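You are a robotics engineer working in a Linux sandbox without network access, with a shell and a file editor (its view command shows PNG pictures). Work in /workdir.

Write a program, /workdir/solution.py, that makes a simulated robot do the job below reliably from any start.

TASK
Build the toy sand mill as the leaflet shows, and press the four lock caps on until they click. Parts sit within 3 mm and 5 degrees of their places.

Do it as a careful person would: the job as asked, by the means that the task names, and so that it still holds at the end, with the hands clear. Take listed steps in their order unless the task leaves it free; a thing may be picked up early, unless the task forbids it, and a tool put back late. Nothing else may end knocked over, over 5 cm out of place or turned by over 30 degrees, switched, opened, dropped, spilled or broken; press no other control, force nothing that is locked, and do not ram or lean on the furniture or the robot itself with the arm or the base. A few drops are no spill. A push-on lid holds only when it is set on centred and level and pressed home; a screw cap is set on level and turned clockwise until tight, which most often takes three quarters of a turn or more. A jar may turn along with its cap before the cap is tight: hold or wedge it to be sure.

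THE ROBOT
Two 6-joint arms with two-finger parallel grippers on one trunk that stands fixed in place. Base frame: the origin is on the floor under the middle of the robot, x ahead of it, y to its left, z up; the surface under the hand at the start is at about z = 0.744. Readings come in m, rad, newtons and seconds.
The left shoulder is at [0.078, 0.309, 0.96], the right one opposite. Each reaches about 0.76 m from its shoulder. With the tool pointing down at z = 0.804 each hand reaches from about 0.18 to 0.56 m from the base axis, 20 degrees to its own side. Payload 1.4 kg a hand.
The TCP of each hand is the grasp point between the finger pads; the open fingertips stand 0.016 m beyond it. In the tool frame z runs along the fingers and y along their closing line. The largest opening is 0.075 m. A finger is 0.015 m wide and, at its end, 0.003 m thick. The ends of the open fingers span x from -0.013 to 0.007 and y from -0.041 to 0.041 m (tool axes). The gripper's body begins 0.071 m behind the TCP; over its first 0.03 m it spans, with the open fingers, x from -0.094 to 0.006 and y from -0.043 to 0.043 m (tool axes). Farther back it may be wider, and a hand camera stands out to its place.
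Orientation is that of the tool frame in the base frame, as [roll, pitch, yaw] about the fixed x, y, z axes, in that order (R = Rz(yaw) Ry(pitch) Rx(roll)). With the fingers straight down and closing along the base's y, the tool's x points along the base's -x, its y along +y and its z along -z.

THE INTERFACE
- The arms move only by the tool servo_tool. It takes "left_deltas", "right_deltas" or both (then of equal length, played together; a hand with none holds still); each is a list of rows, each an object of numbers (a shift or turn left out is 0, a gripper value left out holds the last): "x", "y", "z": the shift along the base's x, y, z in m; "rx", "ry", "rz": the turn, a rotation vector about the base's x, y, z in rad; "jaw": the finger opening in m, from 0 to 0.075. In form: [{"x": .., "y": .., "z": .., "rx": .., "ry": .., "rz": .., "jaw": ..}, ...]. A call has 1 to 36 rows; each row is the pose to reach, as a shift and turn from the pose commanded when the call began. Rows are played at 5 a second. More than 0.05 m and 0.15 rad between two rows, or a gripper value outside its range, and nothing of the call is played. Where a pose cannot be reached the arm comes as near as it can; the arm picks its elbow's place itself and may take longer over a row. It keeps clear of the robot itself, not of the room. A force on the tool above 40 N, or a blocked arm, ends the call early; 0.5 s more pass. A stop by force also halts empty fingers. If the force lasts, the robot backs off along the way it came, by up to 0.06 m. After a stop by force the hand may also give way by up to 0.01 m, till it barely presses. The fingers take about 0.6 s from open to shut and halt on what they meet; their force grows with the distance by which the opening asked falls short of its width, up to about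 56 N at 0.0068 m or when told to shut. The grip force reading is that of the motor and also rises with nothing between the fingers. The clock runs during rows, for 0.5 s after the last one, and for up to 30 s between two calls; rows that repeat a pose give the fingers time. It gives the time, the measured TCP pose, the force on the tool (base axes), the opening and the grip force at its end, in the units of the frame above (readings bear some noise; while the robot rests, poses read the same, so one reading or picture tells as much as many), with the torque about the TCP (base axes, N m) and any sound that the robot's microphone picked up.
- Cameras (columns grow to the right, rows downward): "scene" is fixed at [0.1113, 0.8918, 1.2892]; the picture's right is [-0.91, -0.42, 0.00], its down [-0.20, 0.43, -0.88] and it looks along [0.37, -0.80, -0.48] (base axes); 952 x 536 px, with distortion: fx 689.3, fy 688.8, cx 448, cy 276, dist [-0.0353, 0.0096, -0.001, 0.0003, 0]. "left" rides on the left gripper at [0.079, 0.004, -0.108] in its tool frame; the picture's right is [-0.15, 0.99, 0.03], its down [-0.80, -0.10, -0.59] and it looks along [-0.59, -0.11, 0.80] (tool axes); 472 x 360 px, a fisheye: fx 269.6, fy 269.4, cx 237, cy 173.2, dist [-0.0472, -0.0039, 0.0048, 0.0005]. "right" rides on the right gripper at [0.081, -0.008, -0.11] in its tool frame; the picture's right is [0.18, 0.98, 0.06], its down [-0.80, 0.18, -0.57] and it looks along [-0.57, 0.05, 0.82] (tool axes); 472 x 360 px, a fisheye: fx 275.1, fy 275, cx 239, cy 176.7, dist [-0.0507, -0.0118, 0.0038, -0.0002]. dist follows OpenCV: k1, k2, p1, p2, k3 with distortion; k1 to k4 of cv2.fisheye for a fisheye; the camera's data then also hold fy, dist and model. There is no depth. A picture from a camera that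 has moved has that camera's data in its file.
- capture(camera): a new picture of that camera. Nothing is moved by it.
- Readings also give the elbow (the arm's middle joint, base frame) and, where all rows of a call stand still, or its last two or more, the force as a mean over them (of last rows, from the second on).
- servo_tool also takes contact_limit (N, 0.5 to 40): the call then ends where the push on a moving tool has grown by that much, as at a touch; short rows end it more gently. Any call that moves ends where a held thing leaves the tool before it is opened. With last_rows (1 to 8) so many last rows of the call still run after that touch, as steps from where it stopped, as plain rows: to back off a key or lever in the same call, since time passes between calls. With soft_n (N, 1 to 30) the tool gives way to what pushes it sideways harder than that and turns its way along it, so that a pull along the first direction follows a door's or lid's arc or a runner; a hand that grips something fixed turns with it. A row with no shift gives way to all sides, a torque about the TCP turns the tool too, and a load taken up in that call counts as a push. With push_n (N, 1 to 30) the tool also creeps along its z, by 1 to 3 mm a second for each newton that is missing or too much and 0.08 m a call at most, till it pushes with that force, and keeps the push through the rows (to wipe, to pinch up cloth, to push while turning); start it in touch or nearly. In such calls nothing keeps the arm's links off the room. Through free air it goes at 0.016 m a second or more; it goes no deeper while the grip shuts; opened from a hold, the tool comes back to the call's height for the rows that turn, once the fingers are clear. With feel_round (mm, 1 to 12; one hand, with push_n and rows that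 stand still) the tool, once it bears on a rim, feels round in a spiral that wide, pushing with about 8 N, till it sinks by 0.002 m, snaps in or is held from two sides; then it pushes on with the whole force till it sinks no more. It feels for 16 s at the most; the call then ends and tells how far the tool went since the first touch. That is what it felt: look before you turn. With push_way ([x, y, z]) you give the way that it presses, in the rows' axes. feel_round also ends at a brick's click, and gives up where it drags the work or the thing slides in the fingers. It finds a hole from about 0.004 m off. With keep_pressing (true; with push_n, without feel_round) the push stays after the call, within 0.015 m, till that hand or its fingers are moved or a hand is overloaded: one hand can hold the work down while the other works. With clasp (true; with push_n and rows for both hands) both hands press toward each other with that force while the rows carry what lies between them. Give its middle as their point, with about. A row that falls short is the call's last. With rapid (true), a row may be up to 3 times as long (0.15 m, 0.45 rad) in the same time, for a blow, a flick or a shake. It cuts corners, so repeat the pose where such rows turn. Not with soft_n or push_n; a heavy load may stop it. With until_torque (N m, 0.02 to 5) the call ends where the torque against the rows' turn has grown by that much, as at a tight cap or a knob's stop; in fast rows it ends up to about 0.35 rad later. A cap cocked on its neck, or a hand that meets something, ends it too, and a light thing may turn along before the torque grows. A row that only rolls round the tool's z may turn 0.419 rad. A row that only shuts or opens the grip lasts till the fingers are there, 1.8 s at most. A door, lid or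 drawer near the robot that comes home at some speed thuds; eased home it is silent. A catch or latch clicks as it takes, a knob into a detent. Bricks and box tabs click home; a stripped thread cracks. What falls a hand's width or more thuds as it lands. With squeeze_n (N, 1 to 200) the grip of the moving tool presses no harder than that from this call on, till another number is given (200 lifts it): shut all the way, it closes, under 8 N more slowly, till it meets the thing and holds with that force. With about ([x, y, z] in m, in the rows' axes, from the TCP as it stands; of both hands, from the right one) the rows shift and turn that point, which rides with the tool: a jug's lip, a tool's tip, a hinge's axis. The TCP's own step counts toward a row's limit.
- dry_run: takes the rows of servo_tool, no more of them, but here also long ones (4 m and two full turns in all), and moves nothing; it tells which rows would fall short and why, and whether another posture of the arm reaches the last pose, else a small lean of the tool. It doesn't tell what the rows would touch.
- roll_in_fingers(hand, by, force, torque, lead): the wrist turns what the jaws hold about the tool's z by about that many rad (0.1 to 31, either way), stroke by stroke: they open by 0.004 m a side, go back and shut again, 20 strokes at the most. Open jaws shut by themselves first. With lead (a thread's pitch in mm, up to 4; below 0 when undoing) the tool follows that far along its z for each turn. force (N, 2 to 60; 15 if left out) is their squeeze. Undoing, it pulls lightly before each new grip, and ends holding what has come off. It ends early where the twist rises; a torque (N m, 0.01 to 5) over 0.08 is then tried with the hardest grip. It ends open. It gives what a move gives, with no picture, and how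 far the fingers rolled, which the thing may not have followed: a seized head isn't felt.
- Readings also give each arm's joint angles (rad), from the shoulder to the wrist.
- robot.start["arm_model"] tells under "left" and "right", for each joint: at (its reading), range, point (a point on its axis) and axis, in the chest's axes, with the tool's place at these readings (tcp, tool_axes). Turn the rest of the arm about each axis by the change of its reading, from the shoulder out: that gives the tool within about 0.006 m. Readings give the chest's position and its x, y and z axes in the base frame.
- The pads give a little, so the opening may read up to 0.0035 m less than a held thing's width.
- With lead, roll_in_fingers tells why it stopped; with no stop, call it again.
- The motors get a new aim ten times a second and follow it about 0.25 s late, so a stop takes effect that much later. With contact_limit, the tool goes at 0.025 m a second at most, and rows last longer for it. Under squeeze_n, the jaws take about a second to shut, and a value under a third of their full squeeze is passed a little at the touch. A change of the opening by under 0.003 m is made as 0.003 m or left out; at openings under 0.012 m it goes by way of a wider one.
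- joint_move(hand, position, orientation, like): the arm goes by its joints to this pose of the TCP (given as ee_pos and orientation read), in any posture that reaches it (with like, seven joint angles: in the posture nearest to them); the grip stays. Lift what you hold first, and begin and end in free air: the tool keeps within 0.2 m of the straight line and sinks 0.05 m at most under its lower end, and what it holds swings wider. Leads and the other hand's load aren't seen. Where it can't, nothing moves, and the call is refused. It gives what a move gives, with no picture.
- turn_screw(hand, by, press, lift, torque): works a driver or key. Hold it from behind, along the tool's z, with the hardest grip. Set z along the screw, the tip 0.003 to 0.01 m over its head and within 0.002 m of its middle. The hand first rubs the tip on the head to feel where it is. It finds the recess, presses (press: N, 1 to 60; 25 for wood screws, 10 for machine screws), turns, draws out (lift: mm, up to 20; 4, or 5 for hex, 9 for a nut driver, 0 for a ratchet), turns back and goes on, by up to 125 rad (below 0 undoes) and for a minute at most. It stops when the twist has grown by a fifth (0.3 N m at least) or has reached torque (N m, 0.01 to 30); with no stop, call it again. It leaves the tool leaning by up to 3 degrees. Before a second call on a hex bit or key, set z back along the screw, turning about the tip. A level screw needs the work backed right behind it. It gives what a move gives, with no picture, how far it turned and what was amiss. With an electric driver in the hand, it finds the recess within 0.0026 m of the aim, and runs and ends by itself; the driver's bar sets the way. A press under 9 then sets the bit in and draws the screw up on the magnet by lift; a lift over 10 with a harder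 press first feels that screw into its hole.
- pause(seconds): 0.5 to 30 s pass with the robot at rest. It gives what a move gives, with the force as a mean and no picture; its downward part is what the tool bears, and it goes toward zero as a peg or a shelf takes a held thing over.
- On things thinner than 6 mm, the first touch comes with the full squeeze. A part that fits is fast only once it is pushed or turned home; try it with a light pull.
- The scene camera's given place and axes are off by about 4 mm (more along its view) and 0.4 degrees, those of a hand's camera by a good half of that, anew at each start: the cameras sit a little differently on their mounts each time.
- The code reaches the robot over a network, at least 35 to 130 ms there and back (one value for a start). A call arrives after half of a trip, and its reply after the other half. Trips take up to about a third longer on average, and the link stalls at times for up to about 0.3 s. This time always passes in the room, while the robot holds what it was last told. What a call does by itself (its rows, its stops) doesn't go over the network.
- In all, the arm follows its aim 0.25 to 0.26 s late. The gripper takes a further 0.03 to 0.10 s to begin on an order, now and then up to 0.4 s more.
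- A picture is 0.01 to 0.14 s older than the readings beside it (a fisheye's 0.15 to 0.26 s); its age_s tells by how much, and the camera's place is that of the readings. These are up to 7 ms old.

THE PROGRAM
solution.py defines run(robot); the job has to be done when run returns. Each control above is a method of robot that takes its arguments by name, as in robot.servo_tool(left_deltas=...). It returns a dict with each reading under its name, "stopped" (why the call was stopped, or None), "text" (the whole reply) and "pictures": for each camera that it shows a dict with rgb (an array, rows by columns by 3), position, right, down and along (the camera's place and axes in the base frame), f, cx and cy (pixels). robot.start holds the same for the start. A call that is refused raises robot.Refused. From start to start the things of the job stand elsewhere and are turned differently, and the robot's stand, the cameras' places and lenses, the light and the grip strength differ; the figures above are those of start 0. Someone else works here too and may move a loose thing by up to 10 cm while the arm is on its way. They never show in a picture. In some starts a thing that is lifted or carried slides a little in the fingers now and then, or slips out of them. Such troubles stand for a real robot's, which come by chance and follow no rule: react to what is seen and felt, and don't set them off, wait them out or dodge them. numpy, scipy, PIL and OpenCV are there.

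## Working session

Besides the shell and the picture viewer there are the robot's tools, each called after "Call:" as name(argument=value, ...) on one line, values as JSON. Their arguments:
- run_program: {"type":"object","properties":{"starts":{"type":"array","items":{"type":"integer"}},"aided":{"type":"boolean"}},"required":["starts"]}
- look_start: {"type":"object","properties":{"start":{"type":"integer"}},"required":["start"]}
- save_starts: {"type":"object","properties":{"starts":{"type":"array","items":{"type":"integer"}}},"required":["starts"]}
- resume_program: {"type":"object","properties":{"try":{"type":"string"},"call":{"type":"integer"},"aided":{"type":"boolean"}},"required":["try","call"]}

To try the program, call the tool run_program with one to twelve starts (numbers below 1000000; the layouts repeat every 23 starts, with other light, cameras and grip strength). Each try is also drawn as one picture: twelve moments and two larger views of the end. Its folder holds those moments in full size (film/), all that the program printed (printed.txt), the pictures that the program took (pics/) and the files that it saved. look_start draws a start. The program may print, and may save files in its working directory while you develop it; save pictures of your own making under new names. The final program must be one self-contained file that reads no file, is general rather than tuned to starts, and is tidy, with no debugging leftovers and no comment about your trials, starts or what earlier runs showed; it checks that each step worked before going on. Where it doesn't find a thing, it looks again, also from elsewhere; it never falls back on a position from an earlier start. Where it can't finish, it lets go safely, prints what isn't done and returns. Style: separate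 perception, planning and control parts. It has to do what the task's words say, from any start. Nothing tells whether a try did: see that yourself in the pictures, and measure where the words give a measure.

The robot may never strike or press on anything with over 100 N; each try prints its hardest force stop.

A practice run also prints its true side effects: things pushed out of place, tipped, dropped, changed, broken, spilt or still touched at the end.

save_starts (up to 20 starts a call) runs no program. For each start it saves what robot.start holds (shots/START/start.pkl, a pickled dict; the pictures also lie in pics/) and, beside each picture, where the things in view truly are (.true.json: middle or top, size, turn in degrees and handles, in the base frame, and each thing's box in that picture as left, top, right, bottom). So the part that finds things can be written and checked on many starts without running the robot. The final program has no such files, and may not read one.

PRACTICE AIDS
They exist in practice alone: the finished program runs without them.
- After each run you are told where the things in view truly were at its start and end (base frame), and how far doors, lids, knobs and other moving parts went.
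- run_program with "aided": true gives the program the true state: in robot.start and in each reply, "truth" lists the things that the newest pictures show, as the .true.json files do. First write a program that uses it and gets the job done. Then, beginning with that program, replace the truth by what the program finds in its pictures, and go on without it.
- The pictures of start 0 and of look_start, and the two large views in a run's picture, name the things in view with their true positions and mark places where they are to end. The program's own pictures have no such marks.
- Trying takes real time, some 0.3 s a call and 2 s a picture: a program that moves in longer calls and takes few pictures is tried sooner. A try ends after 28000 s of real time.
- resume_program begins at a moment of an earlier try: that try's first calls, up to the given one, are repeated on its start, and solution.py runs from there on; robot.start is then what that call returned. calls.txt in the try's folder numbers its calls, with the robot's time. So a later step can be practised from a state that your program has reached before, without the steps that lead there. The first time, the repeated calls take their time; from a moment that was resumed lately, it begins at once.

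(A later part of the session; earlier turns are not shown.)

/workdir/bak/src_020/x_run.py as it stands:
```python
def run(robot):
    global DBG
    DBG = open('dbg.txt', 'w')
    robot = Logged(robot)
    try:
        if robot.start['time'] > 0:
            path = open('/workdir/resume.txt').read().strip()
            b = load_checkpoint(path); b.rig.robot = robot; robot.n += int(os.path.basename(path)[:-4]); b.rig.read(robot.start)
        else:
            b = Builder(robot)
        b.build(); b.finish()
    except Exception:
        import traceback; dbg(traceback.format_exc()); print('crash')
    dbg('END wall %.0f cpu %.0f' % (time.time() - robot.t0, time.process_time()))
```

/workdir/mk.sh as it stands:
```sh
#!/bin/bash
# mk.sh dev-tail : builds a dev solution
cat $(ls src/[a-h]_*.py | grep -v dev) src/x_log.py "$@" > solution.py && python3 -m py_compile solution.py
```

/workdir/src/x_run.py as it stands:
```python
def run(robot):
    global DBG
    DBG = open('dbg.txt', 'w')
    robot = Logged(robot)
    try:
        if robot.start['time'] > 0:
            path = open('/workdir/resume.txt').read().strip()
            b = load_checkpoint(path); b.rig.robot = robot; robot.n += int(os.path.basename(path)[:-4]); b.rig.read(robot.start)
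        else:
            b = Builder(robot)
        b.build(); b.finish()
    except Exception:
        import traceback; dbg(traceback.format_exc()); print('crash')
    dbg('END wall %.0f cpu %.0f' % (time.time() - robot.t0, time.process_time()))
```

```bash
cd /workdir && cat src/g_task.py
```

```text
# ======================================================================================
# The job: looking around
# ======================================================================================

class Scout:
    """Takes the cameras where they are needed, with one arm over the table at a time."""

    # Azimuth toward the robot's middle, reach, tilt and height of the tool.
    SURVEY = ((0.1, 0.26, 0.1, 0.24), (0.75, 0.28, 0.15, 0.24), (0.65, 0.42, 0.6, 0.24), (0.1, 0.4, 0.6, 0.24),
              (-0.5, 0.38, 0.5, 0.24))
    SEARCH = [(azimuth, reach, tilt, 0.29) for azimuth in (-1.0, -0.45, 0.1, 0.65, 1.1)
              for reach, tilt in ((0.22, 0.2), (0.44, 0.65))][:-1]
    PARKED = (-1.8, 0.185, 0.25, 0.3)
    FEWEST_EDGES = 12

    def __init__(self, rig):
        self.rig, self.world = rig, rig.world
        self.parked, self.absences = set(), collections.Counter()

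    def lookout(self, hand, azimuth, reach, tilt, height):
        yaw = rot(EZ * azimuth * (-1 if hand == "left" else 1))
        position = self.rig.arms[hand].kin.origin * [1, 1, 0] + yaw @ [reach, 0, self.world.table_height + height]
        return pose(position, yaw @ rot(EY * (math.pi - tilt)))

    def go(self, hand, lookout):
        arm = self.rig.arms[hand]
        arm.travel_to(arm.kin.inverse(self.lookout(hand, *lookout)), WIDEST)

    def park(self, hand):
        if hand not in self.parked:
            self.go(hand, self.PARKED)
            self.parked.add(hand)

    def take_arm(self, hand):
        self.park(HANDS[hand == "left"])
        self.parked.discard(hand)
        return self.rig.arms[hand]

    def snap_from(self, hand, lookout):
        self.take_arm(hand)
        self.go(hand, lookout)
        return self.rig.snap(hand)

    def near_views(self, spot, distance, openly):
        """A hand's picture of a spot and one of the scene; then the same from another side."""
        for hand, T in viewpoints(self.world, spot, distance, self.parked, openly):
            self.take_arm(hand).travel(T, WIDEST)
            yield [self.rig.snap(hand), self.rig.snap("scene")]

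    def survey(self):
        """Map the parts and calibrate the arms. Gives the spots of the table top."""
        world, rig = self.world, self.rig
        pictures = list(rig.first_pictures)
        for lookouts in (self.SURVEY, self.SEARCH):
            pictures += [self.snap_from(hand, lookout) for hand in HANDS for lookout in lookouts]
            self.park(HANDS[-1])
            pictures.insert(0, rig.snap("scene"))
            make_map(world, pictures)
            for picture in pictures: dbg_picture(rig, picture, [])  # dev
            dbg("missing", [p.kind for p in world.parts if not p.known], "scale %.4f" % world.scale)  # dev
            if world.base.known:
                return Finder(world, pictures).table_top()
        raise Setback("the mill base isn't to be seen")

    def watch(self, cameras, parts):
        """Update the world from new pictures, and make sure that these parts are there."""
        pictures = [self.rig.snap(camera) for camera in cameras]
        lost = next(track(self.world, pictures, parts), None)
        for picture in pictures: dbg_picture(self.rig, picture, parts)  # dev
        for part, (count, share) in pictures[0].matches.items():
            if part.holder is None and not part.built and count >= 20:
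                self.absences[part] = (self.absences[part] + 1) * (share < 0.15)
                part.known = self.absences[part] < 2
                if not part.known: dbg("   ABSENT", part.kind)  # dev
        if lost is not None:
            lost.known = False
            raise Setback(f"the {NAMES[lost.kind]} isn't where it was")

    def review(self, parts):
        """Look from two sides at where these parts were last. Gives those that aren't there."""
        world, verdicts = self.world, {part: [None if part.known else False] for part in parts}
        watched = [part for part in parts if part is world.base or not part.known]
        for part in watched:
            part.known = True
        spots = np.array([world.where(part)[:3, 3] for part in parts])
        for pictures in self.near_views((spots.mean(0) + spots[spots[:, 2].argmax()]) / 2 + 0.01 * EZ, 0.15, False):
            list(track(world, pictures, watched))
            for picture in pictures: dbg_picture(self.rig, picture, parts)  # dev
            for part in parts:
                verdicts[part].append(shown(pictures, part))
        return [part for part in parts if False in verdicts[part] and True not in verdicts[part]]

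    def examine(self, part, distance, pictures):
        """Look for a part near where it is supposed to be, however it lies. Adds to the pictures."""
        world, silhouettes = self.world, []
        near = [picture for pair in self.near_views(world.middle(part), distance, True) for picture in pair]
        dbg("   looking for", part.kind, world.middle(part) * 1000, distance)  # dev
        pictures += near
        part.known = False
        for picture in near:
            world.observe(picture)
            silhouettes.append(Silhouette(world, picture, part, 0.12, 170))
        finder = Finder(world, near or pictures, self.FEWEST_EDGES)
        T = best_pose(finder.lying_matches(part, 1.0) + finder.tumbled_matches(part, silhouettes), 0.62)
        if T is not None:
            world.discover(part, T)
            for picture in near:
                world.observe(picture, [part])
        for picture in near: dbg_picture(self.rig, picture, [part])  # dev
        dbg("   examined", part.kind, part.known, world.middle(part) * 1000, "lean %.0f" % np.degrees(lean_of(part.kind, world.where(part))), dbg_true(self, part))  # dev

    def spy(self, part, pictures, ruled_out):
        """Look for a part on the table in pictures from afar, away from some spots."""
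        matches = Finder(self.world, pictures, self.FEWEST_EDGES).lying_matches(part, 0.9)
        T = best_pose([match for match in matches
                       if all(np.linalg.norm(match.T[:3, 3] - spot) > 0.05 for spot in ruled_out)], 0.55)
        if T is not None:
            self.world.discover(part, T)

    def search(self, part):
        """Look for a lost part where it last was, on the mill, and then from ever more places.
        What is found is looked at closely."""
        world, pictures, ruled_out = self.world, [self.rig.snap("scene")], []
        world.observe(pictures[0])
        last, lookouts, self.absences[part] = world.where(part), list(itertools.product(HANDS, self.SEARCH)), 0

        def detour(hand, lookout):
            aim = apply(self.lookout(hand, *lookout), [-0.05, 0, 0.3])
            return np.linalg.norm((aim - last[:3, 3])[:2]) + 0.15 * (hand in self.parked)

        self.examine(part, 0.13, pictures)
        if not part.known and world.base.known:
            world.suppose(part, pose(np.mean([world.middle(other) for other in world.known() if other.built], 0)))
            self.examine(part, 0.16, pictures)
        while lookouts:
            if not part.known and len(ruled_out) < 5:
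                self.spy(part, pictures, ruled_out)
            if part.known:
                ruled_out.append(world.where(part)[:3, 3])
                self.examine(part, 0.04 + 1.3 * part.shape.radius, pictures)
            if part.known:
                return
            world.suppose(part, last)
            lookouts.sort(key=lambda choice: -detour(*choice))
            pictures.append(self.snap_from(*lookouts.pop()))
            world.observe(pictures[-1])
            dbg_picture(self.rig, pictures[-1], [])  # dev


# ======================================================================================
# The job: handling one part
# ======================================================================================

class Handler:
    """Picks up, slides, sets down and fits parts, and checks each of these."""

    EMPTY_GAP, DRAG_FORCE, LEE = 0.0004, 5.0, 0.0006
    DITHER = np.array([(0, 0, 0), (0, 0, 0), (0, 1, 0), (0, -1, 0), (1, 0, 0), (-1, 0, 0)]) * 0.0012
    FORCES = {"cap": (6, 14, 22, 30, 36), "short": (5, 10), "tall": (5, 10), "deck": (4, 8), "big": (3,), "small": (3,)}
    PADS = 0.01 * EZ

    def __init__(self, rig, scout):
        self.rig, self.world, self.scout = rig, rig.world, scout
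        self.low_arm, self.picked_at = None, None

    def reach_for(self, arm, part, hold):
        """Bring the fingers to a hold, guided by the hand's camera."""
        target = lambda lift: self.world.where(part) @ shifted(hold.T, lift * hold.way)
        planned = target(0)
        arm.travel(target(0.045), hold.opening(PICK_SLACK))
        self.scout.watch([arm.hand], [part])
        if apart(target(0), planned) > 0.008:
            raise Setback(f"the {NAMES[part.kind]} has moved")
        self.low_arm = arm
        arm.glide(target(0.002))
        self.scout.watch([arm.hand], [part])
        dbg("   seen", arm.miss(target(0), self.PADS) * 1000)  # dev
        if np.linalg.norm(arm.miss(target(0), self.PADS)[:3]) > 0.012:
            raise Setback(f"the fingers don't get to the {NAMES[part.kind]}")
        arm.settle(target(0), self.PADS, np.array([1, 1, 1.3, 0.04, 0.04, 0.03]), 0.0016)

    def grasp(self, arm, part, hold):
        self.picked_at = arm.tool
        arm.grip()
        dbg("   gap %.1f of %.1f" % (arm.gap * 1000, hold.width * 1000))  # dev
        if arm.gap < self.EMPTY_GAP or abs(arm.gap + PAD_GIVE - hold.width) > 0.004:
            part.known = False
            raise Setback(f"the fingers missed the {NAMES[part.kind]}")

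    def pick(self, arm, part, hold):
        self.reach_for(arm, part, hold)
        aimed = self.world.where(part) @ hold.T
        self.grasp(arm, part, hold)
        across = arm.tool[:3, 1]
        centred = shifted(aimed, across * (across @ (arm.tool - aimed)[:3, 3]))
        self.world.attach(part, arm.hand, centred @ inverse(hold.seated), pivot=self.PADS)
        self.rise(0.03)
        before = part.node.guess().T  # dev
        self.scout.watch([arm.hand, "scene"], [part])
        dbg("   in hand", difference(part.node.guess().T, before) * 1000, "gap %.1f" % (arm.gap * 1000))  # dev
        if apart(inverse(part.node.guess().T), hold.seated) > 0.009:
            raise Setback(f"the {NAMES[part.kind]} has shifted in the fingers")

    def slide(self, arm, part, hold, goal):
        """Move a part over the table, gripped or hooked."""
        world = self.world
        self.reach_for(arm, part, hold)
        if hold.width:
            self.grasp(arm, part, hold)
        in_hand = inverse(arm.tool) @ world.where(part)
        arm.glide(goal @ inverse(in_hand), 0.004, free=False, force=0 if hold.width else self.DRAG_FORCE)
        world.lay(part, pose((arm.tool @ in_hand)[:3, 3], goal[:3, :3]), 4.0)
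        if hold.width:
            arm.open(hold.opening(RELEASE_SLACK))
        self.rise()
        self.scout.watch([arm.hand, "scene"], [part])
        dbg("   slid", difference(world.where(part), goal) * 1000)  # dev

    def lower_and_open(self, arm, T):
        if np.linalg.norm((T - arm.tool)[:3, 3]) > 0.01:
            arm.travel(shifted(T, 0.025 * EZ))
            self.low_arm = arm
            arm.glide(T, 0.005, free=False)
        self.low_arm = arm
        arm.open(arm.gap + PAD_GIVE + RELEASE_SLACK)

    def set_down(self, arm, part, goal):
        """A part that is let go leaning tips by itself, and has to be found anew."""
        world = self.world
        self.lower_and_open(arm, shifted(goal @ inverse(part.node.guess().T), -0.001 * EZ))
        world.lay(part, pose(world.where(part)[:3, 3], goal[:3, :3]))
        part.known = lean_of(part.kind, goal) < 0.05
        self.rise()
        if part.known:
            self.scout.watch([arm.hand], [part])

    def fit(self, arm, part, seat, turn):
        """Put the held part into its seat and let go. Tells whether it went in."""
        world = self.world
        watched = [part, world.base] + [below.part for below, _ in seat.anchors]
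        watch = lambda: self.scout.watch([arm.hand, "scene"], watched)
        target = lambda offset: seat.actual(world) @ pose(offset) @ turn @ inverse(part.node.guess().T)
        arm.travel(target((seat.entry + 0.025) * EZ))
        planned = target(0 * EZ)
        for dither in self.DITHER:
            watch()
            if apart(target(0 * EZ), planned) > 0.008:
                raise Setback(f"the {NAMES[part.kind]} or its seat has shifted")
            self.low_arm = arm
            aim = dither + self.lee(arm, part) @ seat.actual(world)[:3, :3]
            arm.glide(target(aim + (seat.entry + 0.004) * EZ))
            self.line_up(arm, part, lambda: target(aim + (seat.entry + 0.003) * EZ), watch)
            if (self.push_in(arm, part, seat, target(aim)) if part.kind in self.FORCES else
                    self.ease_in(arm, part, seat, target, aim, watch)):
                break
            arm.glide(shifted(arm.tool, 0.018 * EZ), free=False)
            self.shake(watched)
        else:
            return False
        T = world.where(part)
        if part.kind == "cap":
            seat.fill(part)
            T = seat.actual(world)
        world.attach(part, world.base, T, 2.0)
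        self.shake(watched)
        arm.open(arm.gap + PAD_GIVE + RELEASE_SLACK)
        self.rise()
        watch()
        dbg("   RESULT", difference(world.where(part), seat.nominal(world) @ turn) * 1000, np.array(seat.offset(world, part)) * [1000, 1000, 57.3]); dbg_truth(self, part)  # dev
        return True

    def lee(self, arm, part):
        """A part that lands on a pin is pushed the way that the arm yields, so it's aimed a little to the other side."""
        return -self.LEE * (part.kind in PINNED) * unit(arm.yielding(part.node.guess().T[:3, 3]) * [1, 1, 0])

    @staticmethod
    def gauge(part, height):
        """The held part's place on the tool, and how much its misses along and about each axis matter."""
        return part.node.guess().T[:3, 3], np.array([1, 1, height, 0.03, 0.03, 0.005 if part.kind in ROUND else 0.04])

    def line_up(self, arm, part, target, watch, free=True):
        """Correct the held part's pose until the cameras agree that it's right."""
        focus, weights = self.gauge(part, 0.3 if free else 0.5)
        for _ in range(4):
            arm.settle(target(), focus, weights, 0.0009, free)
            watch()
            dbg("   seen", arm.miss(target(), focus) * 1000)  # dev
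            miss = np.linalg.norm(arm.miss(target(), focus) * weights)
            if miss < 0.0012:
                break
        if miss > 0.005:
            raise Setback(f"the {NAMES[part.kind]} doesn't get to its seat")

    def push_in(self, arm, part, seat, home):
        """Lower the part and press. Tells whether it went home: a cap must click."""
        (focus, weights), clicks = self.gauge(part, 0.3), self.rig.clicks
        arm.nudge(home, focus, weights, free=False)
        dbg("   in", arm.miss(home, focus) * 1000, arm.force)  # dev
        height = lambda: -arm.miss(home, focus)[2]
        clicked = lambda: part.kind == "cap" and self.rig.clicks > clicks
        for force in self.FORCES[part.kind]:
            astray = np.linalg.norm(arm.miss(home, focus)[:2]) > 0.004
            if clicked() or astray or (force > 6 and height() > seat.entry - 0.003):
                return clicked()
            arm.press(force, focus, np.clip(height(), 0, 0.004))
            dbg("   push", force, arm.miss(home, focus) * 1000, arm.force)  # dev
            if part.kind != "cap" and height() < 0.002:
                break
        return clicked() if part.kind == "cap" else height() < 0.0035

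    def ease_in(self, arm, part, seat, target, aim, watch):
        """Lower a part that has play in its seat, and centre it just before it bears. Tells whether it is down."""
        focus, weights = self.gauge(part, 0.3)
        height = lambda: -arm.miss(target(aim), focus)[2]
        arm.nudge(target(aim + 0.001 * EZ), focus, weights, free=False)
        dbg("   in", arm.miss(target(aim), focus) * 1000, arm.force)  # dev
        if height() < 0.7 * seat.entry:
            self.line_up(arm, part, lambda: target(seat.centring(self.world) + 0.001 * EZ), watch, free=False)
        return height() < 0.003

    @staticmethod
    def shake(parts):
        """Parts that have touched each other may have moved a little."""
        for part in set(parts):
            part.node.loosen(part.play() * (0.25 if part.holder is None else 0.5))

    def rise(self, height=0.04):
        """Lift the hand that is down at the work, if there is one."""
        arm, self.low_arm = self.low_arm, None
        if arm is not None:
            arm.glide(shifted(arm.tool, height * EZ), free=False)

    def put_back(self):
        """Let go of what a hand holds, at the place that it was taken from."""
        for hand, arm in self.rig.arms.items():
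            if arm.gripping:
                self.lower_and_open(arm, self.picked_at if arm.gap > self.EMPTY_GAP else arm.tool)
            for part in self.world.parts:
                if part.holder == hand:
                    self.world.lose(part)
        self.rise()

    def recover(self, seat):
        """After a setback: get clear of the work, and keep only a grip that is known to be good."""
        world = self.world
        for part in [part for part in world.parts if part.holder in HANDS]:
            arm = self.rig.arms[part.holder]
            if arm.gripping and arm.gap > self.EMPTY_GAP:
                self.rise()
                if part.known:
                    return
            elif part.kind == seat.kind and np.linalg.norm((seat.actual(world) - world.where(part))[:2, 3]) < 0.02:
                world.attach(part, world.base, seat.actual(world), 3.0)
                part.known = False
        self.put_back()


# ======================================================================================
# The job: building the mill
# ======================================================================================

class Builder:
    """Works through the leaflet, one checked move at a time."""

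    MOST_ROUNDS, MOST_SETBACKS = 110, 10

    def __init__(self, robot):
        self.rig = Rig(robot)
        self.world, self.scout = self.rig.world, Scout(self.rig)
        self.handler, self.seats = Handler(self.rig, self.scout), leaflet(self.world.base)
        self.foreman, self.regrip, self.inspected = None, False, False
        self.setbacks, self.vain_searches = collections.Counter(), collections.Counter()

    def open_seat(self):
        return next((seat for seat in self.seats if seat.part is None), None)

    def mill(self):
        return [part for part in self.world.parts if self.world.base in (part, part.holder)]

    def attempt(self, action, *arguments):
        try:
            action(*arguments)
            return True
        except (Setback, self.rig.robot.Refused) as setback:
            print("Setback:", setback)
            dbg("SETBACK", setback)  # dev
            return False

    def build(self):
        for _ in range(self.MOST_ROUNDS):
            seat = self.open_seat()
            if self.inspected or self.setbacks[seat] >= self.MOST_SETBACKS:
                return
            self.setbacks[seat] += not self.attempt(self.work_toward, seat)

    def work_toward(self, seat):
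        """Do the one thing that is due to get this seat filled, or with none left, to be sure of the mill."""
        self.handler.recover(seat)
        dbg_checkpoint(self)  # dev
        if self.foreman is None:
            self.foreman = Foreman(self.world, self.seats, self.scout.survey())
        elif seat is None or not all(part.known for part in self.mill()):
            self.inspect()
        elif self.missing(seat):
            self.search(self.missing(seat)[0])
        else:
            move, self.regrip = self.foreman.next_move(seat, self.regrip), False
            if move is None:
                self.handler.put_back()
                self.doubt(seat.kind)
                raise Setback(f"no way is seen to fit a {NAMES[seat.kind]}")
            dbg_move(self, move)  # dev
            try:
                self.carry_out(move, seat)
            except Setback:
                move.part.mishaps[move.hand].append(self.world.where(move.hand))
                raise

    def missing(self, seat):
        """Lost parts that are worth a search now: once when they get lost, and again when their turn comes."""
        busy = any(self.world.held(hand) for hand in HANDS)
        return [part for part in self.world.parts
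                if not (part.known or busy) and self.vain_searches[part] < 1 + (part.kind == seat.kind)]

    def search(self, part):
        self.scout.search(part)
        self.vain_searches[part] = 0 if part.known else self.vain_searches[part] + 1

    def doubt(self, kind):
        """Have the loose parts of this kind looked at again."""
        for part in self.world.known():
            part.known = part.built or part.kind != kind

    def carry_out(self, move, seat):
        handler, part, turn = self.handler, move.part, inverse(seat.actual(self.world)) @ move.goal
        arm = self.scout.take_arm(move.hand)
        if move.action == "slide":
            handler.slide(arm, part, move.hold, move.goal)
            return
        if part.holder != move.hand:
            handler.pick(arm, part, move.hold)
        if move.action == "relay":
            handler.set_down(arm, part, move.goal)
        elif not handler.fit(arm, part, seat, turn):
            self.regrip = True
            raise Setback(f"the {NAMES[part.kind]} doesn't go in")
        elif seat.holds(self.world, part):
            seat.fill(part)
        elif not part.built:
            part.known = False
            raise Setback(f"the {NAMES[part.kind]} doesn't seem to sit right")

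    def inspect(self):
        """Look the mill over. A part is taken to be gone only if nothing holds it down."""
        world = self.world
        self.handler.put_back()
        gone = self.scout.review(self.mill())
        dbg("   INSPECT gone", [p.kind for p in gone], [(s.kind, np.array(s.offset(world, s.part)) * [1000, 1000, 57.3]) for s in self.seats if s.part])  # dev
        if world.base in gone:
            world.base.known = False
            self.scout.search(world.base)
            raise Setback("the mill base has moved")
        due = self.open_seat()
        for seat in reversed(self.seats):
            held_down = seat.kind == "cap" or any(other.part and other.spot[2] > seat.spot[2] for other in self.seats)
            if seat.part and not held_down and (seat.part in gone or not seat.holds(world, seat.part)):
                seat.part.built, seat.part = False, None
        for part in [part for part in self.mill() if not part.built]:
            if part in gone:
                world.lose(part)
            elif due is self.open_seat() and due.kind == part.kind != "cap" and due.holds(world, part):
                due.fill(part)
        self.inspected = self.open_seat() is None

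    def finish(self):
        """Let go, take the hands clear, and tell how things stand."""
        def clear_away():
            self.handler.recover(self.open_seat())
            self.handler.put_back()
            for hand in HANDS:
                self.scout.park(hand)

        any(self.attempt(clear_away) for _ in range(3))
        undone = [NAMES[seat.kind] for seat in self.seats if seat.part is None]
        doubtful = [NAMES[seat.kind] for seat in self.seats
                    if seat.part and seat.kind not in PINNED and not seat.holds(self.world, seat.part)]
        print("Not fitted: " + ", ".join(undone) if undone else "The sand mill is built, and all four caps clicked.")
        if doubtful:
            print("May not sit exactly in place: " + ", ".join(doubtful))
        dbg("NOT DONE" if undone else "DONE", undone, doubtful)  # dev
```

```bash
cd /workdir && cat src/f_control.py
```

```text
# ======================================================================================
# Control: moving soft, sticky arms
# ======================================================================================

class Setback(Exception):
    """Something didn't go as planned."""


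class Arm:
    """Moves one arm. Each joint's command leads it by the lag that its friction causes, which is learnt."""

    STIFFNESS = np.array([80.0, 80.0, 80.0, 10.0, 10.0, 10.0])
    LAG_PER_TORQUE = np.array([0, 2.1, 2.1, 5, 5, 0]) * 0.001
    SCATTER = np.array([2, 2.4, 3.2, 3.1, 3.1, 2.7]) * 0.001

    def __init__(self, rig, hand):
        self.rig, self.hand, self.model = rig, hand, rig.world.arms[hand]
        self.kin, start = self.model.kin, rig.robot.start
        self.commanded, self.joints = read_pose(start, hand), self.kin.joints(start)
        self.friction, self.bias, self.lessons = np.array([8, 6, 8, 13, 14, 14]) * 0.001, np.zeros(6), np.zeros(6)
        self.way, self.stuck, self.gripping = np.zeros(6), np.zeros(6), False
        self.read(start)

    def read(self, reply):
        """Take in a reply. A stop of either arm leaves both commanded to where they are."""
        if reply.get("stopped"):
            self.commanded = read_pose(reply, self.hand)
        joints = self.kin.joints(reply)
        travel = joints - self.joints
        self.way = np.clip(self.way + np.sign(travel) * np.maximum(np.abs(travel) - 0.001, 0) / 0.002, -1, 1)
        self.joints, self.gap = joints, reply[self.hand + "_finger_gap"]
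        self.force = np.array(reply.get(self.hand + "_mean force") or reply[self.hand + "_force"])
        return Posture(joints, self.way, self.gap, self.gripping)

    @property
    def tool(self):
        return self.model.tool(self.joints, self.way).T

    def lead(self, q, way):
        return self.bias + way * (self.friction + self.LAG_PER_TORQUE * np.abs(self.model.weight_torques(q)))

    def play(self, aims, jaw=None, **options):
        """Command these joint angles in turn."""
        poses, last = [self.commanded], self.kin.inverse(self.commanded)
        for aim in np.clip(aims, self.kin.LOW, self.kin.HIGH):
            step = difference(self.kin.forward(aim), poses[-1])
            count = int(max(np.linalg.norm(step[:3]) / 0.044, np.linalg.norm(step[3:]) / 0.135)) + 1
            poses += [self.kin.forward(q) for q in np.linspace(last, aim, count + 1)[1:]]
            last = aim
        for first in range(1, len(poses), 36):
            batch = poses[first:first + 36]
            rows = [dict(zip(("x", "y", "z", "rx", "ry", "rz"), difference(T, self.commanded).tolist())) for T in batch]
            if jaw is not None and not self.gripping:
                rows = [dict(row, jaw=float(min(jaw, WIDEST))) for row in rows]
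            reply = self.rig.robot.servo_tool(**{self.hand + "_deltas": rows}, **options)
            self.commanded = batch[-1]
            clicked = self.rig.read(reply)
            if reply["stopped"] and not clicked:
                raise Setback(reply["stopped"])
            if "out of reach" in reply["text"]:
                reached = self.kin.forward(self.joints + self.lead(self.joints, self.way))
                if apart(reached, self.commanded) > 0.004:
                    self.commanded = reached
                    raise Setback(f"the {self.hand} arm falls short")

    def follow(self, path, jaw=None, free=True):
        """Take the joints along these angles. A move through free air teaches the friction."""
        aims, way, turned_at, last = [], np.zeros(6), self.joints, self.joints
        for q in path:
            new_way = np.where(np.abs(q - last) > 1e-5, np.sign(q - last), way)
            turned_at, way = np.where(new_way != way, last, turned_at), new_way
            aims += [last + 0.8 * self.lead(last, way)] * (not aims) + [q + self.lead(q, way)]
            last = q
        begin = self.joints
        self.play(aims[:-1] + [aims[-1] + self.stuck * (self.stuck * way > 0)] * 2, jaw)
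        still = free * (np.abs(last - begin) > 0.001) * (np.abs(self.joints - begin) < 0.4 * np.abs(last - begin))
        self.stuck = still * way * np.clip(self.stuck * way + 0.6 * self.SCATTER, 0.6 * self.SCATTER, 0.008)
        taught = free * (np.abs(last - turned_at) > 0.012)
        self.lessons += taught
        lesson = taught * np.clip(last - self.joints, -0.01, 0.01) * np.maximum(1 / (self.lessons + 3), 0.1)
        self.bias, self.friction = self.bias + lesson, self.friction + 0.7 * lesson * way

    def travel_to(self, q, jaw=None):
        """Go to these joint angles over everything, and ease in at the end."""
        path = [self.joints] + route(self.rig.world, self.hand, q, max(self.gap, jaw or 0))
        first = [path[0] + share * (path[1] - path[0]) for share in (0.15, 0.45)] * (len(path) > 2)
        self.follow(first + path[1:-1] + [q + share * (path[-2] - q) for share in (0.45, 0.15, 0)], jaw)

    def travel(self, T, jaw=None):
        self.travel_to(self.model.joints_for(T), jaw)

    def bearing(self, q, force, focus):
        """How far the commands have to lead the joints for a point on the tool to press down with this force."""
        return -force * self.kin.jacobian(self.model.corrected(q, self.way)[0], focus)[2] / self.STIFFNESS

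    def yielding(self, focus):
        """How far a point on the tool gives way for each newton that pushes it up."""
        return -self.kin.jacobian(self.joints, focus)[:3] @ self.bearing(self.joints, 1.0, focus)

    def glide(self, T, pace=0.008, free=True, force=0.0):
        """Go straight and slowly to a near pose; with a force, the fingertips press down on the way."""
        start, step = self.tool, difference(T, self.tool)
        count = int(max(np.linalg.norm(step[:3]) / pace, np.linalg.norm(step[3:]) / 0.04)) + 2
        path = [self.model.joints_for(moved(start, step * share)) for share in np.linspace(0, 1, count + 1)]
        end = self.model.joints_for(T, np.sign(path[-1] - path[-2]))
        blend = np.linspace(self.joints - path[0], end - path[-1], count + 1)
        self.follow([q + self.bearing(q, force, TIP_LENGTH * MM * EZ) for q in (path + blend)[1:]], free=free)

    def miss(self, T, focus):
        """Shift of a point on the tool, and turn, that are still needed to reach a pose."""
        return difference(T @ pose(focus), self.tool @ pose(focus))

    def nudge(self, T, focus, weights, free=True):
        """A small, exact move. Every joint that moves adds scatter, so only the joints that pay are used."""
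        error, best = self.miss(T, focus), (np.inf, None)
        J = self.kin.jacobian(self.joints, focus) * weights[:, None]
        noise = (J ** 2).sum(0) * self.SCATTER ** 2
        for used in map(np.array, itertools.product((0, 1), repeat=6)):
            solve = np.linalg.solve((J * used).T @ (J * used) + 1e-5 * np.eye(6), (J * used).T)
            rest = J @ solve @ (error * weights) - error * weights
            if used.any():
                best = min(best, (rest @ rest + noise @ used, solve), key=lambda b: b[0])
        start, q = self.kin.forward(self.joints) @ pose(focus), self.joints
        for _ in range(3):
            q = q + best[1] @ (difference(moved(start, error), self.kin.forward(q) @ pose(focus)) * weights)
        if self.kin.slack(q) < 0.03 or np.abs(q - self.joints).max() > 0.3:
            q = self.model.joints_for(T)
        self.follow(np.linspace(self.joints, q, int(np.linalg.norm(error[:3]) / 0.004) + 3)[1:], free=free)

    def settle(self, T, focus, weights, tolerance, free=True):
        """Nudge until the weighted miss is within the tolerance."""
        for _ in range(4):
            if np.linalg.norm(self.miss(T, focus) * weights) < tolerance:
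                break
            self.nudge(T, focus, weights, free)
            dbg("     settle", self.miss(T, focus) * 1000)  # dev

    def press(self, force, focus, sink):
        """Press down through a point on the tool, and ease off. The force is plumb once that has sunk this far."""
        q = self.kin.inverse(shifted(self.kin.forward(self.joints), -sink * EZ))
        twists = np.outer([0.25, 0.5, 0.75, 1, 1, 1, 1, 0.6, 0.3, 0.1], self.bearing(q, force, focus))
        self.play([q + twist + self.lead(q, 0.7 * np.tanh(twist / 0.01)) for twist in twists])

    def grip(self):
        self.play([self.joints + self.bias] * 5, 0.0)
        self.gripping = True

    def open(self, opening):
        self.gripping = False
        self.play([self.joints + self.bias] * 3, opening)


class Rig:
    """The robot's arms and cameras, tied to the world model."""

    def __init__(self, robot):
        self.robot, self.world, self.clicks = robot, World(robot.start), 0
        self.arms = {hand: Arm(self, hand) for hand in HANDS}
        self.read(robot.start)
        self.first_pictures = [Picture(hand, robot.start["pictures"][hand], self.world.postures) for hand in HANDS]

    def read(self, reply):
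        """Take in a reply. Tells whether something clicked home."""
        self.world.advance({hand: arm.read(reply) for hand, arm in self.arms.items()})
        clicked = any(sound in str(reply.get("heard")) for sound in ("click", "snap"))
        self.clicks += clicked
        return clicked

    def snap(self, camera):
        return Picture(camera, self.robot.capture(camera=camera)["pictures"][camera], self.world.postures)
```

```bash
cd /workdir && ./mk.sh src/x_dbg.py src/x_run.py && wc -l solution.py
```

```text
2819 solution.py
```

Call:
run_program(starts=[120,123,126,131,132,133,134,135])

```text
start 120: the program ran to its end; ended at 802 s after 442 calls; force stops 0; side effects: none; picture: runs/021_start120/film.png
truly, at the start (base frame, m): mill base middle [0.541, 0.117, 0.744], turned 89.0 degrees; short side frame middle [0.661, 0.148, 0.767], turned -107.0 degrees; short side frame middle [0.432, 0.454, 0.767], turned -158.0 degrees; big paddle wheel middle [0.341, -0.261, 0.766], turned -145.0 degrees; tall side frame middle [0.549, 0.328, 0.781], turned -113.0 degrees; tall side frame middle [0.593, 0.322, 0.781], turned -103.0 degrees; small paddle wheel middle [0.453, -0.292, 0.757], turned 50.0 degrees; top deck middle [0.343, 0.009, 0.742], turned -2.0 degrees; sand hopper middle [0.347, 0.349, 0.759], turned 25.0 degrees; hopper sieve middle [0.49, -0.137, 0.743], turned 171.0 degrees; lock cap middle [0.354, -0.183, 0.739], turned -3.0 degrees; lock cap middle [0.669, -0.158, 0.739], turned 148.0 degrees; lock cap middle [0.377, -0.098, 0.739], turned 43.0 degrees; lock cap middle [0.605, -0.166, 0.739], turned 77.0 degrees
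truly, at the end (base frame, m): mill base middle [0.511, 0.128, 0.744], turned 109.0 degrees; short side frame middle [0.545, 0.14, 0.778], turned -70.0 degrees; short side frame middle [0.478, 0.116, 0.778], turned 109.0 degrees; big paddle wheel middle [0.512, 0.128, 0.785], turned 110.0 degrees; tall side frame middle [0.478, 0.115, 0.85], turned -71.0 degrees; tall side frame middle [0.545, 0.14, 0.85], turned -70.0 degrees; small paddle wheel middle [0.513, 0.128, 0.853], turned -70.0 degrees; top deck middle [0.512, 0.128, 0.896], turned 110.0 degrees; sand hopper middle [0.512, 0.128, 0.92], turned 42.0 degrees; hopper sieve middle [0.513, 0.128, 0.952], turned -170.0 degrees; lock cap middle [0.532, 0.177, 0.9], turned 11.0 degrees; lock cap middle [0.491, 0.078, 0.9], turned 154.0 degrees; lock cap middle [0.465, 0.153, 0.9], turned 78.0 degrees; lock cap middle [0.559, 0.103, 0.9], turned 146.0 degrees
The sand mill is built, and all four caps clicked.

start 123: the program ran to its end; ended at 862 s after 454 calls; force stops 0; side effects: none; picture: runs/021_start123/film.png
truly, at the start (base frame, m): mill base middle [0.428, 0.09, 0.754], turned -2.0 degrees; short side frame middle [0.636, 0.181, 0.777], turned 100.0 degrees; short side frame middle [0.375, 0.262, 0.777], turned -66.0 degrees; big paddle wheel middle [0.745, -0.225, 0.776], turned 143.0 degrees; tall side frame middle [0.455, 0.246, 0.791], turned -86.0 degrees; tall side frame middle [0.317, 0.291, 0.791], turned 83.0 degrees; small paddle wheel middle [0.649, 0.004, 0.767], turned 94.0 degrees; top deck middle [0.542, -0.085, 0.752], turned 4.0 degrees; sand hopper middle [0.541, 0.401, 0.769], turned 125.0 degrees; hopper sieve middle [0.697, -0.37, 0.753], turned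 78.0 degrees; lock cap middle [0.456, -0.331, 0.75], turned 24.0 degrees; lock cap middle [0.409, -0.231, 0.75], turned -149.0 degrees; lock cap middle [0.398, -0.055, 0.75], turned -36.0 degrees; lock cap middle [0.4, -0.288, 0.75], turned -147.0 degrees; glazed planter middle [0.765, 0.563, 0.831], turned -63.0 degrees
truly, at the end (base frame, m): mill base middle [0.429, 0.09, 0.754], turned -2.0 degrees; short side frame middle [0.427, 0.054, 0.788], turned 178.0 degrees; short side frame middle [0.43, 0.125, 0.788], turned -2.0 degrees; big paddle wheel middle [0.429, 0.09, 0.795], turned 178.0 degrees; tall side frame middle [0.43, 0.125, 0.86], turned -2.0 degrees; tall side frame middle [0.427, 0.055, 0.86], turned -3.0 degrees; small paddle wheel middle [0.429, 0.09, 0.862], turned 177.0 degrees; top deck middle [0.428, 0.09, 0.904], turned -3.0 degrees; sand hopper middle [0.429, 0.09, 0.928], turned 89.0 degrees; hopper sieve middle [0.428, 0.09, 0.96], turned 127.0 degrees; lock cap middle [0.466, 0.053, 0.908], turned 63.0 degrees; lock cap middle [0.469, 0.123, 0.908], turned -95.0 degrees; lock cap middle [0.391, 0.126, 0.908], turned -26.0 degrees; lock cap middle [0.388, 0.056, 0.908], turned -105.0 degrees
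Setback: the short side frame isn't where it was
The sand mill is built, and all four caps clicked.

start 126: the program ran to its end; ended at 770 s after 467 calls; force stops 0; side effects: none; picture: runs/021_start126/film.png
truly, at the start (base frame, m): mill base middle [0.573, -0.35, 0.747], turned 10.0 degrees; short side frame middle [0.704, -0.172, 0.769], turned 57.0 degrees; short side frame middle [0.816, -0.24, 0.769], turned -115.0 degrees; big paddle wheel middle [0.743, -0.038, 0.769], turned -169.0 degrees; tall side frame middle [0.482, -0.071, 0.784], turned -1.0 degrees; tall side frame middle [0.657, -0.143, 0.784], turned 53.0 degrees; small paddle wheel middle [0.407, -0.723, 0.76], turned 30.0 degrees; top deck middle [0.465, -0.519, 0.745], turned 108.0 degrees; sand hopper middle [0.35, -0.355, 0.762], turned -115.0 degrees; hopper sieve middle [0.297, -0.49, 0.746], turned -14.0 degrees; lock cap middle [0.469, -0.173, 0.743], turned 92.0 degrees; lock cap middle [0.374, -0.633, 0.743], turned 107.0 degrees; lock cap middle [0.326, -0.201, 0.743], turned 1.0 degrees; lock cap middle [0.417, -0.303, 0.743], turned -138.0 degrees
truly, at the end (base frame, m): mill base middle [0.573, -0.349, 0.747], turned 10.0 degrees; short side frame middle [0.567, -0.315, 0.781], turned 10.0 degrees; short side frame middle [0.579, -0.383, 0.781], turned -170.0 degrees; big paddle wheel middle [0.574, -0.349, 0.787], turned -170.0 degrees; tall side frame middle [0.579, -0.383, 0.851], turned 10.0 degrees; tall side frame middle [0.567, -0.315, 0.851], turned 10.0 degrees; small paddle wheel middle [0.573, -0.349, 0.854], turned 10.0 degrees; top deck middle [0.573, -0.349, 0.895], turned -170.0 degrees; sand hopper middle [0.574, -0.349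, 0.919], turned -24.0 degrees; hopper sieve middle [0.573, -0.349, 0.95], turned -41.0 degrees; lock cap middle [0.617, -0.377, 0.899], turned 70.0 degrees; lock cap middle [0.605, -0.308, 0.899], turned 163.0 degrees; lock cap middle [0.529, -0.322, 0.899], turned 22.0 degrees; lock cap middle [0.541, -0.39, 0.899], turned -129.0 degrees
Setback: the fingers don't get to the sand hopper
The sand mill is built, and all four caps clicked.

start 131: the program ran to its end; ended at 1252 s after 595 calls; force stops 0; side effects: none; picture: runs/021_start131/film.png
truly, at the start (base frame, m): mill base middle [0.59, -0.016, 0.743], turned -114.0 degrees; short side frame middle [0.439, 0.279, 0.764], turned 5.0 degrees; short side frame middle [0.473, 0.179, 0.764], turned 105.0 degrees; big paddle wheel middle [0.421, -0.126, 0.764], turned 122.0 degrees; tall side frame middle [0.558, 0.363, 0.778], turned 5.0 degrees; tall side frame middle [0.536, 0.202, 0.778], turned -75.0 degrees; small paddle wheel middle [0.443, 0.387, 0.755], turned 113.0 degrees; top deck middle [0.786, -0.198, 0.741], turned 108.0 degrees; sand hopper middle [0.627, -0.297, 0.757], turned 162.0 degrees; hopper sieve middle [0.381, -0.312, 0.742], turned 173.0 degrees; lock cap middle [0.47, -0.193, 0.739], turned -55.0 degrees; lock cap middle [0.622, -0.181, 0.739], turned 30.0 degrees; lock cap middle [0.447, -0.265, 0.739], turned 43.0 degrees; lock cap middle [0.563, -0.337, 0.739], turned -135.0 degrees
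truly, at the end (base frame, m): mill base middle [0.563, -0.026, 0.743], turned -132.0 degrees; short side frame middle [0.588, -0.048, 0.776], turned 48.0 degrees; short side frame middle [0.538, -0.003, 0.776], turned -132.0 degrees; big paddle wheel middle [0.564, -0.026, 0.782], turned -132.0 degrees; tall side frame middle [0.588, -0.049, 0.844], turned -132.0 degrees; tall side frame middle [0.538, -0.004, 0.844], turned -131.0 degrees; small paddle wheel middle [0.562, -0.026, 0.847], turned -132.0 degrees; top deck middle [0.563, -0.026, 0.887], turned 48.0 degrees; sand hopper middle [0.627, -0.297, 0.757], turned 162.0 degrees; hopper sieve middle [0.381, -0.312, 0.742], turned 173.0 degrees; lock cap middle [0.563, 0.024, 0.89], turned -48.0 degrees; lock cap middle [0.765, -0.123, 0.739], turned -60.0 degrees; lock cap middle [0.447, -0.265, 0.739], turned 43.0 degrees; lock cap middle [0.563, -0.076, 0.89], turned -96.0 degrees
Setback: stopped in row 10 (right hand): the held thing left the tool; the commanded pose is now the measured one
Setback: the lock cap isn't where it was
Setback: the lock cap isn't where it was
Setback: the lock cap isn't where it was
Setback: the lock cap isn't where it was
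Setback: the lock cap isn't where it was
Setback: the lock cap isn't where it was
Setback: the lock cap isn't where it was
Setback: the lock cap isn't where it was
Setback: the lock cap isn't where it was
Not fitted: lock cap, lock cap, sand hopper, hopper sieve

start 132: the program ran to its end; ended at 746 s after 414 calls; force stops 0; side effects: none; picture: runs/021_start132/film.png
truly, at the start (base frame, m): mill base middle [0.476, 0.057, 0.761], turned -162.0 degrees; short side frame middle [0.65, 0.143, 0.782], turned -3.0 degrees; short side frame middle [0.632, 0.206, 0.782], turned 12.0 degrees; big paddle wheel middle [0.476, -0.134, 0.782], turned 117.0 degrees; tall side frame middle [0.441, 0.264, 0.796], turned -118.0 degrees; tall side frame middle [0.623, 0.317, 0.796], turned -48.0 degrees; small paddle wheel middle [0.544, 0.447, 0.773], turned -26.0 degrees; top deck middle [0.666, 0.009, 0.759], turned -43.0 degrees; sand hopper middle [0.649, -0.235, 0.775], turned 5.0 degrees; hopper sieve middle [0.4, -0.371, 0.76], turned -68.0 degrees; lock cap middle [0.371, -0.245, 0.756], turned 31.0 degrees; lock cap middle [0.456, -0.229, 0.756], turned 177.0 degrees; lock cap middle [0.529, -0.391, 0.756], turned 65.0 degrees; lock cap middle [0.759, -0.116, 0.756], turned 163.0 degrees
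truly, at the end (base frame, m): mill base middle [0.476, 0.057, 0.761], turned -162.0 degrees; short side frame middle [0.487, 0.025, 0.793], turned 18.0 degrees; short side frame middle [0.466, 0.09, 0.793], turned 18.0 degrees; big paddle wheel middle [0.476, 0.058, 0.8], turned -161.0 degrees; tall side frame middle [0.465, 0.09, 0.862], turned -162.0 degrees; tall side frame middle [0.487, 0.025, 0.862], turned -162.0 degrees; small paddle wheel middle [0.477, 0.057, 0.865], turned 18.0 degrees; top deck middle [0.476, 0.058, 0.905], turned 18.0 degrees; sand hopper middle [0.476, 0.057, 0.928], turned 43.0 degrees; hopper sieve middle [0.476, 0.057, 0.959], turned -52.0 degrees; lock cap middle [0.501, 0.102, 0.909], turned 63.0 degrees; lock cap middle [0.523, 0.037, 0.909], turned -177.0 degrees; lock cap middle [0.451, 0.013, 0.909], turned 108.0 degrees; lock cap middle [0.43, 0.078, 0.909], turned 179.0 degrees
The sand mill is built, and all four caps clicked.

start 133: the program ran to its end; ended at 780 s after 430 calls; force stops 0; side effects: none; picture: runs/021_start133/film.png
truly, at the start (base frame, m): mill base middle [0.535, 0.067, 0.748], turned -53.0 degrees; short side frame middle [0.63, 0.296, 0.77], turned 103.0 degrees; short side frame middle [0.491, 0.278, 0.77], turned -112.0 degrees; big paddle wheel middle [0.428, 0.394, 0.77], turned 106.0 degrees; tall side frame middle [0.711, 0.344, 0.784], turned -89.0 degrees; tall side frame middle [0.342, 0.245, 0.784], turned 108.0 degrees; small paddle wheel middle [0.654, -0.259, 0.761], turned -43.0 degrees; top deck middle [0.504, -0.165, 0.747], turned 169.0 degrees; sand hopper middle [0.352, -0.17, 0.762], turned 149.0 degrees; hopper sieve middle [0.518, -0.324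, 0.747], turned 90.0 degrees; lock cap middle [0.398, -0.249, 0.744], turned -148.0 degrees; lock cap middle [0.63, -0.135, 0.744], turned 16.0 degrees; lock cap middle [0.302, 0.087, 0.744], turned 73.0 degrees; lock cap middle [0.398, 0.171, 0.744], turned 110.0 degrees
truly, at the end (base frame, m): mill base middle [0.535, 0.067, 0.748], turned -53.0 degrees; short side frame middle [0.562, 0.088, 0.781], turned 127.0 degrees; short side frame middle [0.508, 0.047, 0.781], turned 127.0 degrees; big paddle wheel middle [0.536, 0.067, 0.787], turned 127.0 degrees; tall side frame middle [0.562, 0.088, 0.849], turned -53.0 degrees; tall side frame middle [0.508, 0.047, 0.849], turned 127.0 degrees; small paddle wheel middle [0.535, 0.068, 0.852], turned -53.0 degrees; top deck middle [0.535, 0.068, 0.893], turned 128.0 degrees; sand hopper middle [0.535, 0.068, 0.915], turned -177.0 degrees; hopper sieve middle [0.534, 0.068, 0.946], turned 129.0 degrees; lock cap middle [0.531, 0.017, 0.896], turned -168.0 degrees; lock cap middle [0.585, 0.058, 0.896], turned 31.0 degrees; lock cap middle [0.539, 0.118, 0.896], turned 143.0 degrees; lock cap middle [0.486, 0.077, 0.896], turned 113.0 degrees
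The sand mill is built, and all four caps clicked.

start 134: the program ran to its end; ended at 808 s after 448 calls; force stops 0; side effects: none; picture: runs/021_start134/film.png
truly, at the start (base frame, m): mill base middle [0.483, 0.114, 0.761], turned -93.0 degrees; short side frame middle [0.494, -0.024, 0.783], turned 164.0 degrees; short side frame middle [0.625, 0.17, 0.783], turned -76.0 degrees; big paddle wheel middle [0.323, 0.204, 0.782], turned -75.0 degrees; tall side frame middle [0.485, 0.287, 0.796], turned -110.0 degrees; tall side frame middle [0.596, 0.372, 0.796], turned -49.0 degrees; small paddle wheel middle [0.708, 0.337, 0.774], turned 114.0 degrees; top deck middle [0.318, 0.044, 0.759], turned -103.0 degrees; sand hopper middle [0.659, -0.211, 0.775], turned -101.0 degrees; hopper sieve middle [0.415, -0.294, 0.76], turned 23.0 degrees; lock cap middle [0.587, -0.075, 0.757], turned -114.0 degrees; lock cap middle [0.584, -0.204, 0.757], turned 75.0 degrees; lock cap middle [0.296, -0.326, 0.757], turned -20.0 degrees; lock cap middle [0.444, -0.227, 0.757], turned 74.0 degrees
truly, at the end (base frame, m): mill base middle [0.483, 0.115, 0.761], turned -94.0 degrees; short side frame middle [0.449, 0.117, 0.794], turned 87.0 degrees; short side frame middle [0.516, 0.113, 0.794], turned -94.0 degrees; big paddle wheel middle [0.482, 0.114, 0.8], turned -93.0 degrees; tall side frame middle [0.449, 0.116, 0.861], turned 87.0 degrees; tall side frame middle [0.516, 0.113, 0.861], turned -94.0 degrees; small paddle wheel middle [0.482, 0.115, 0.864], turned 87.0 degrees; top deck middle [0.482, 0.115, 0.904], turned -93.0 degrees; sand hopper middle [0.482, 0.116, 0.926], turned -63.0 degrees; hopper sieve middle [0.483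, 0.116, 0.957], turned 105.0 degrees; lock cap middle [0.513, 0.076, 0.908], turned 114.0 degrees; lock cap middle [0.451, 0.153, 0.907], turned 43.0 degrees; lock cap middle [0.447, 0.079, 0.907], turned 87.0 degrees
Setback: stopped in row 7 (left hand): the held thing left the tool; the commanded pose is now the measured one
The sand mill is built, and all four caps clicked.

start 135: the program ran to its end; ended at 822 s after 457 calls; force stops 0; side effects: none; picture: runs/021_start135/film.png
truly, at the start (base frame, m): mill base middle [0.397, 0.023, 0.75], turned 84.0 degrees; short side frame middle [0.524, 0.238, 0.773], turned -179.0 degrees; short side frame middle [0.613, 0.236, 0.773], turned -81.0 degrees; big paddle wheel middle [0.543, -0.071, 0.772], turned 59.0 degrees; tall side frame middle [0.662, 0.085, 0.787], turned 94.0 degrees; tall side frame middle [0.426, 0.199, 0.787], turned -43.0 degrees; small paddle wheel middle [0.515, 0.397, 0.763], turned 154.0 degrees; top deck middle [0.585, -0.221, 0.748], turned -149.0 degrees; sand hopper middle [0.39, -0.172, 0.765], turned -112.0 degrees; hopper sieve middle [0.403, -0.276, 0.749], turned 116.0 degrees; lock cap middle [0.692, -0.234, 0.745], turned 6.0 degrees; lock cap middle [0.598, -0.417, 0.745], turned -27.0 degrees; lock cap middle [0.311, -0.071, 0.745], turned 138.0 degrees; lock cap middle [0.346, -0.362, 0.745], turned -169.0 degrees
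truly, at the end (base frame, m): mill base middle [0.397, 0.023, 0.75], turned 84.0 degrees; short side frame middle [0.362, 0.026, 0.784], turned 84.0 degrees; short side frame middle [0.433, 0.019, 0.784], turned -96.0 degrees; big paddle wheel middle [0.398, 0.023, 0.791], turned 85.0 degrees; tall side frame middle [0.433, 0.019, 0.857], turned 84.0 degrees; tall side frame middle [0.362, 0.026, 0.857], turned -96.0 degrees; small paddle wheel middle [0.399, 0.022, 0.86], turned 85.0 degrees; top deck middle [0.398, 0.023, 0.902], turned -96.0 degrees; sand hopper middle [0.398, 0.023, 0.926], turned -101.0 degrees; hopper sieve middle [0.399, 0.023, 0.959], turned 156.0 degrees; lock cap middle [0.429, -0.02, 0.906], turned -6.0 degrees; lock cap middle [0.366, 0.065, 0.906], turned 70.0 degrees; lock cap middle [0.358, -0.013, 0.906], turned 179.0 degrees; lock cap middle [0.437, 0.058, 0.906], turned -161.0 degrees
Setback: the lock cap isn't where it was
The sand mill is built, and all four caps clicked.
```

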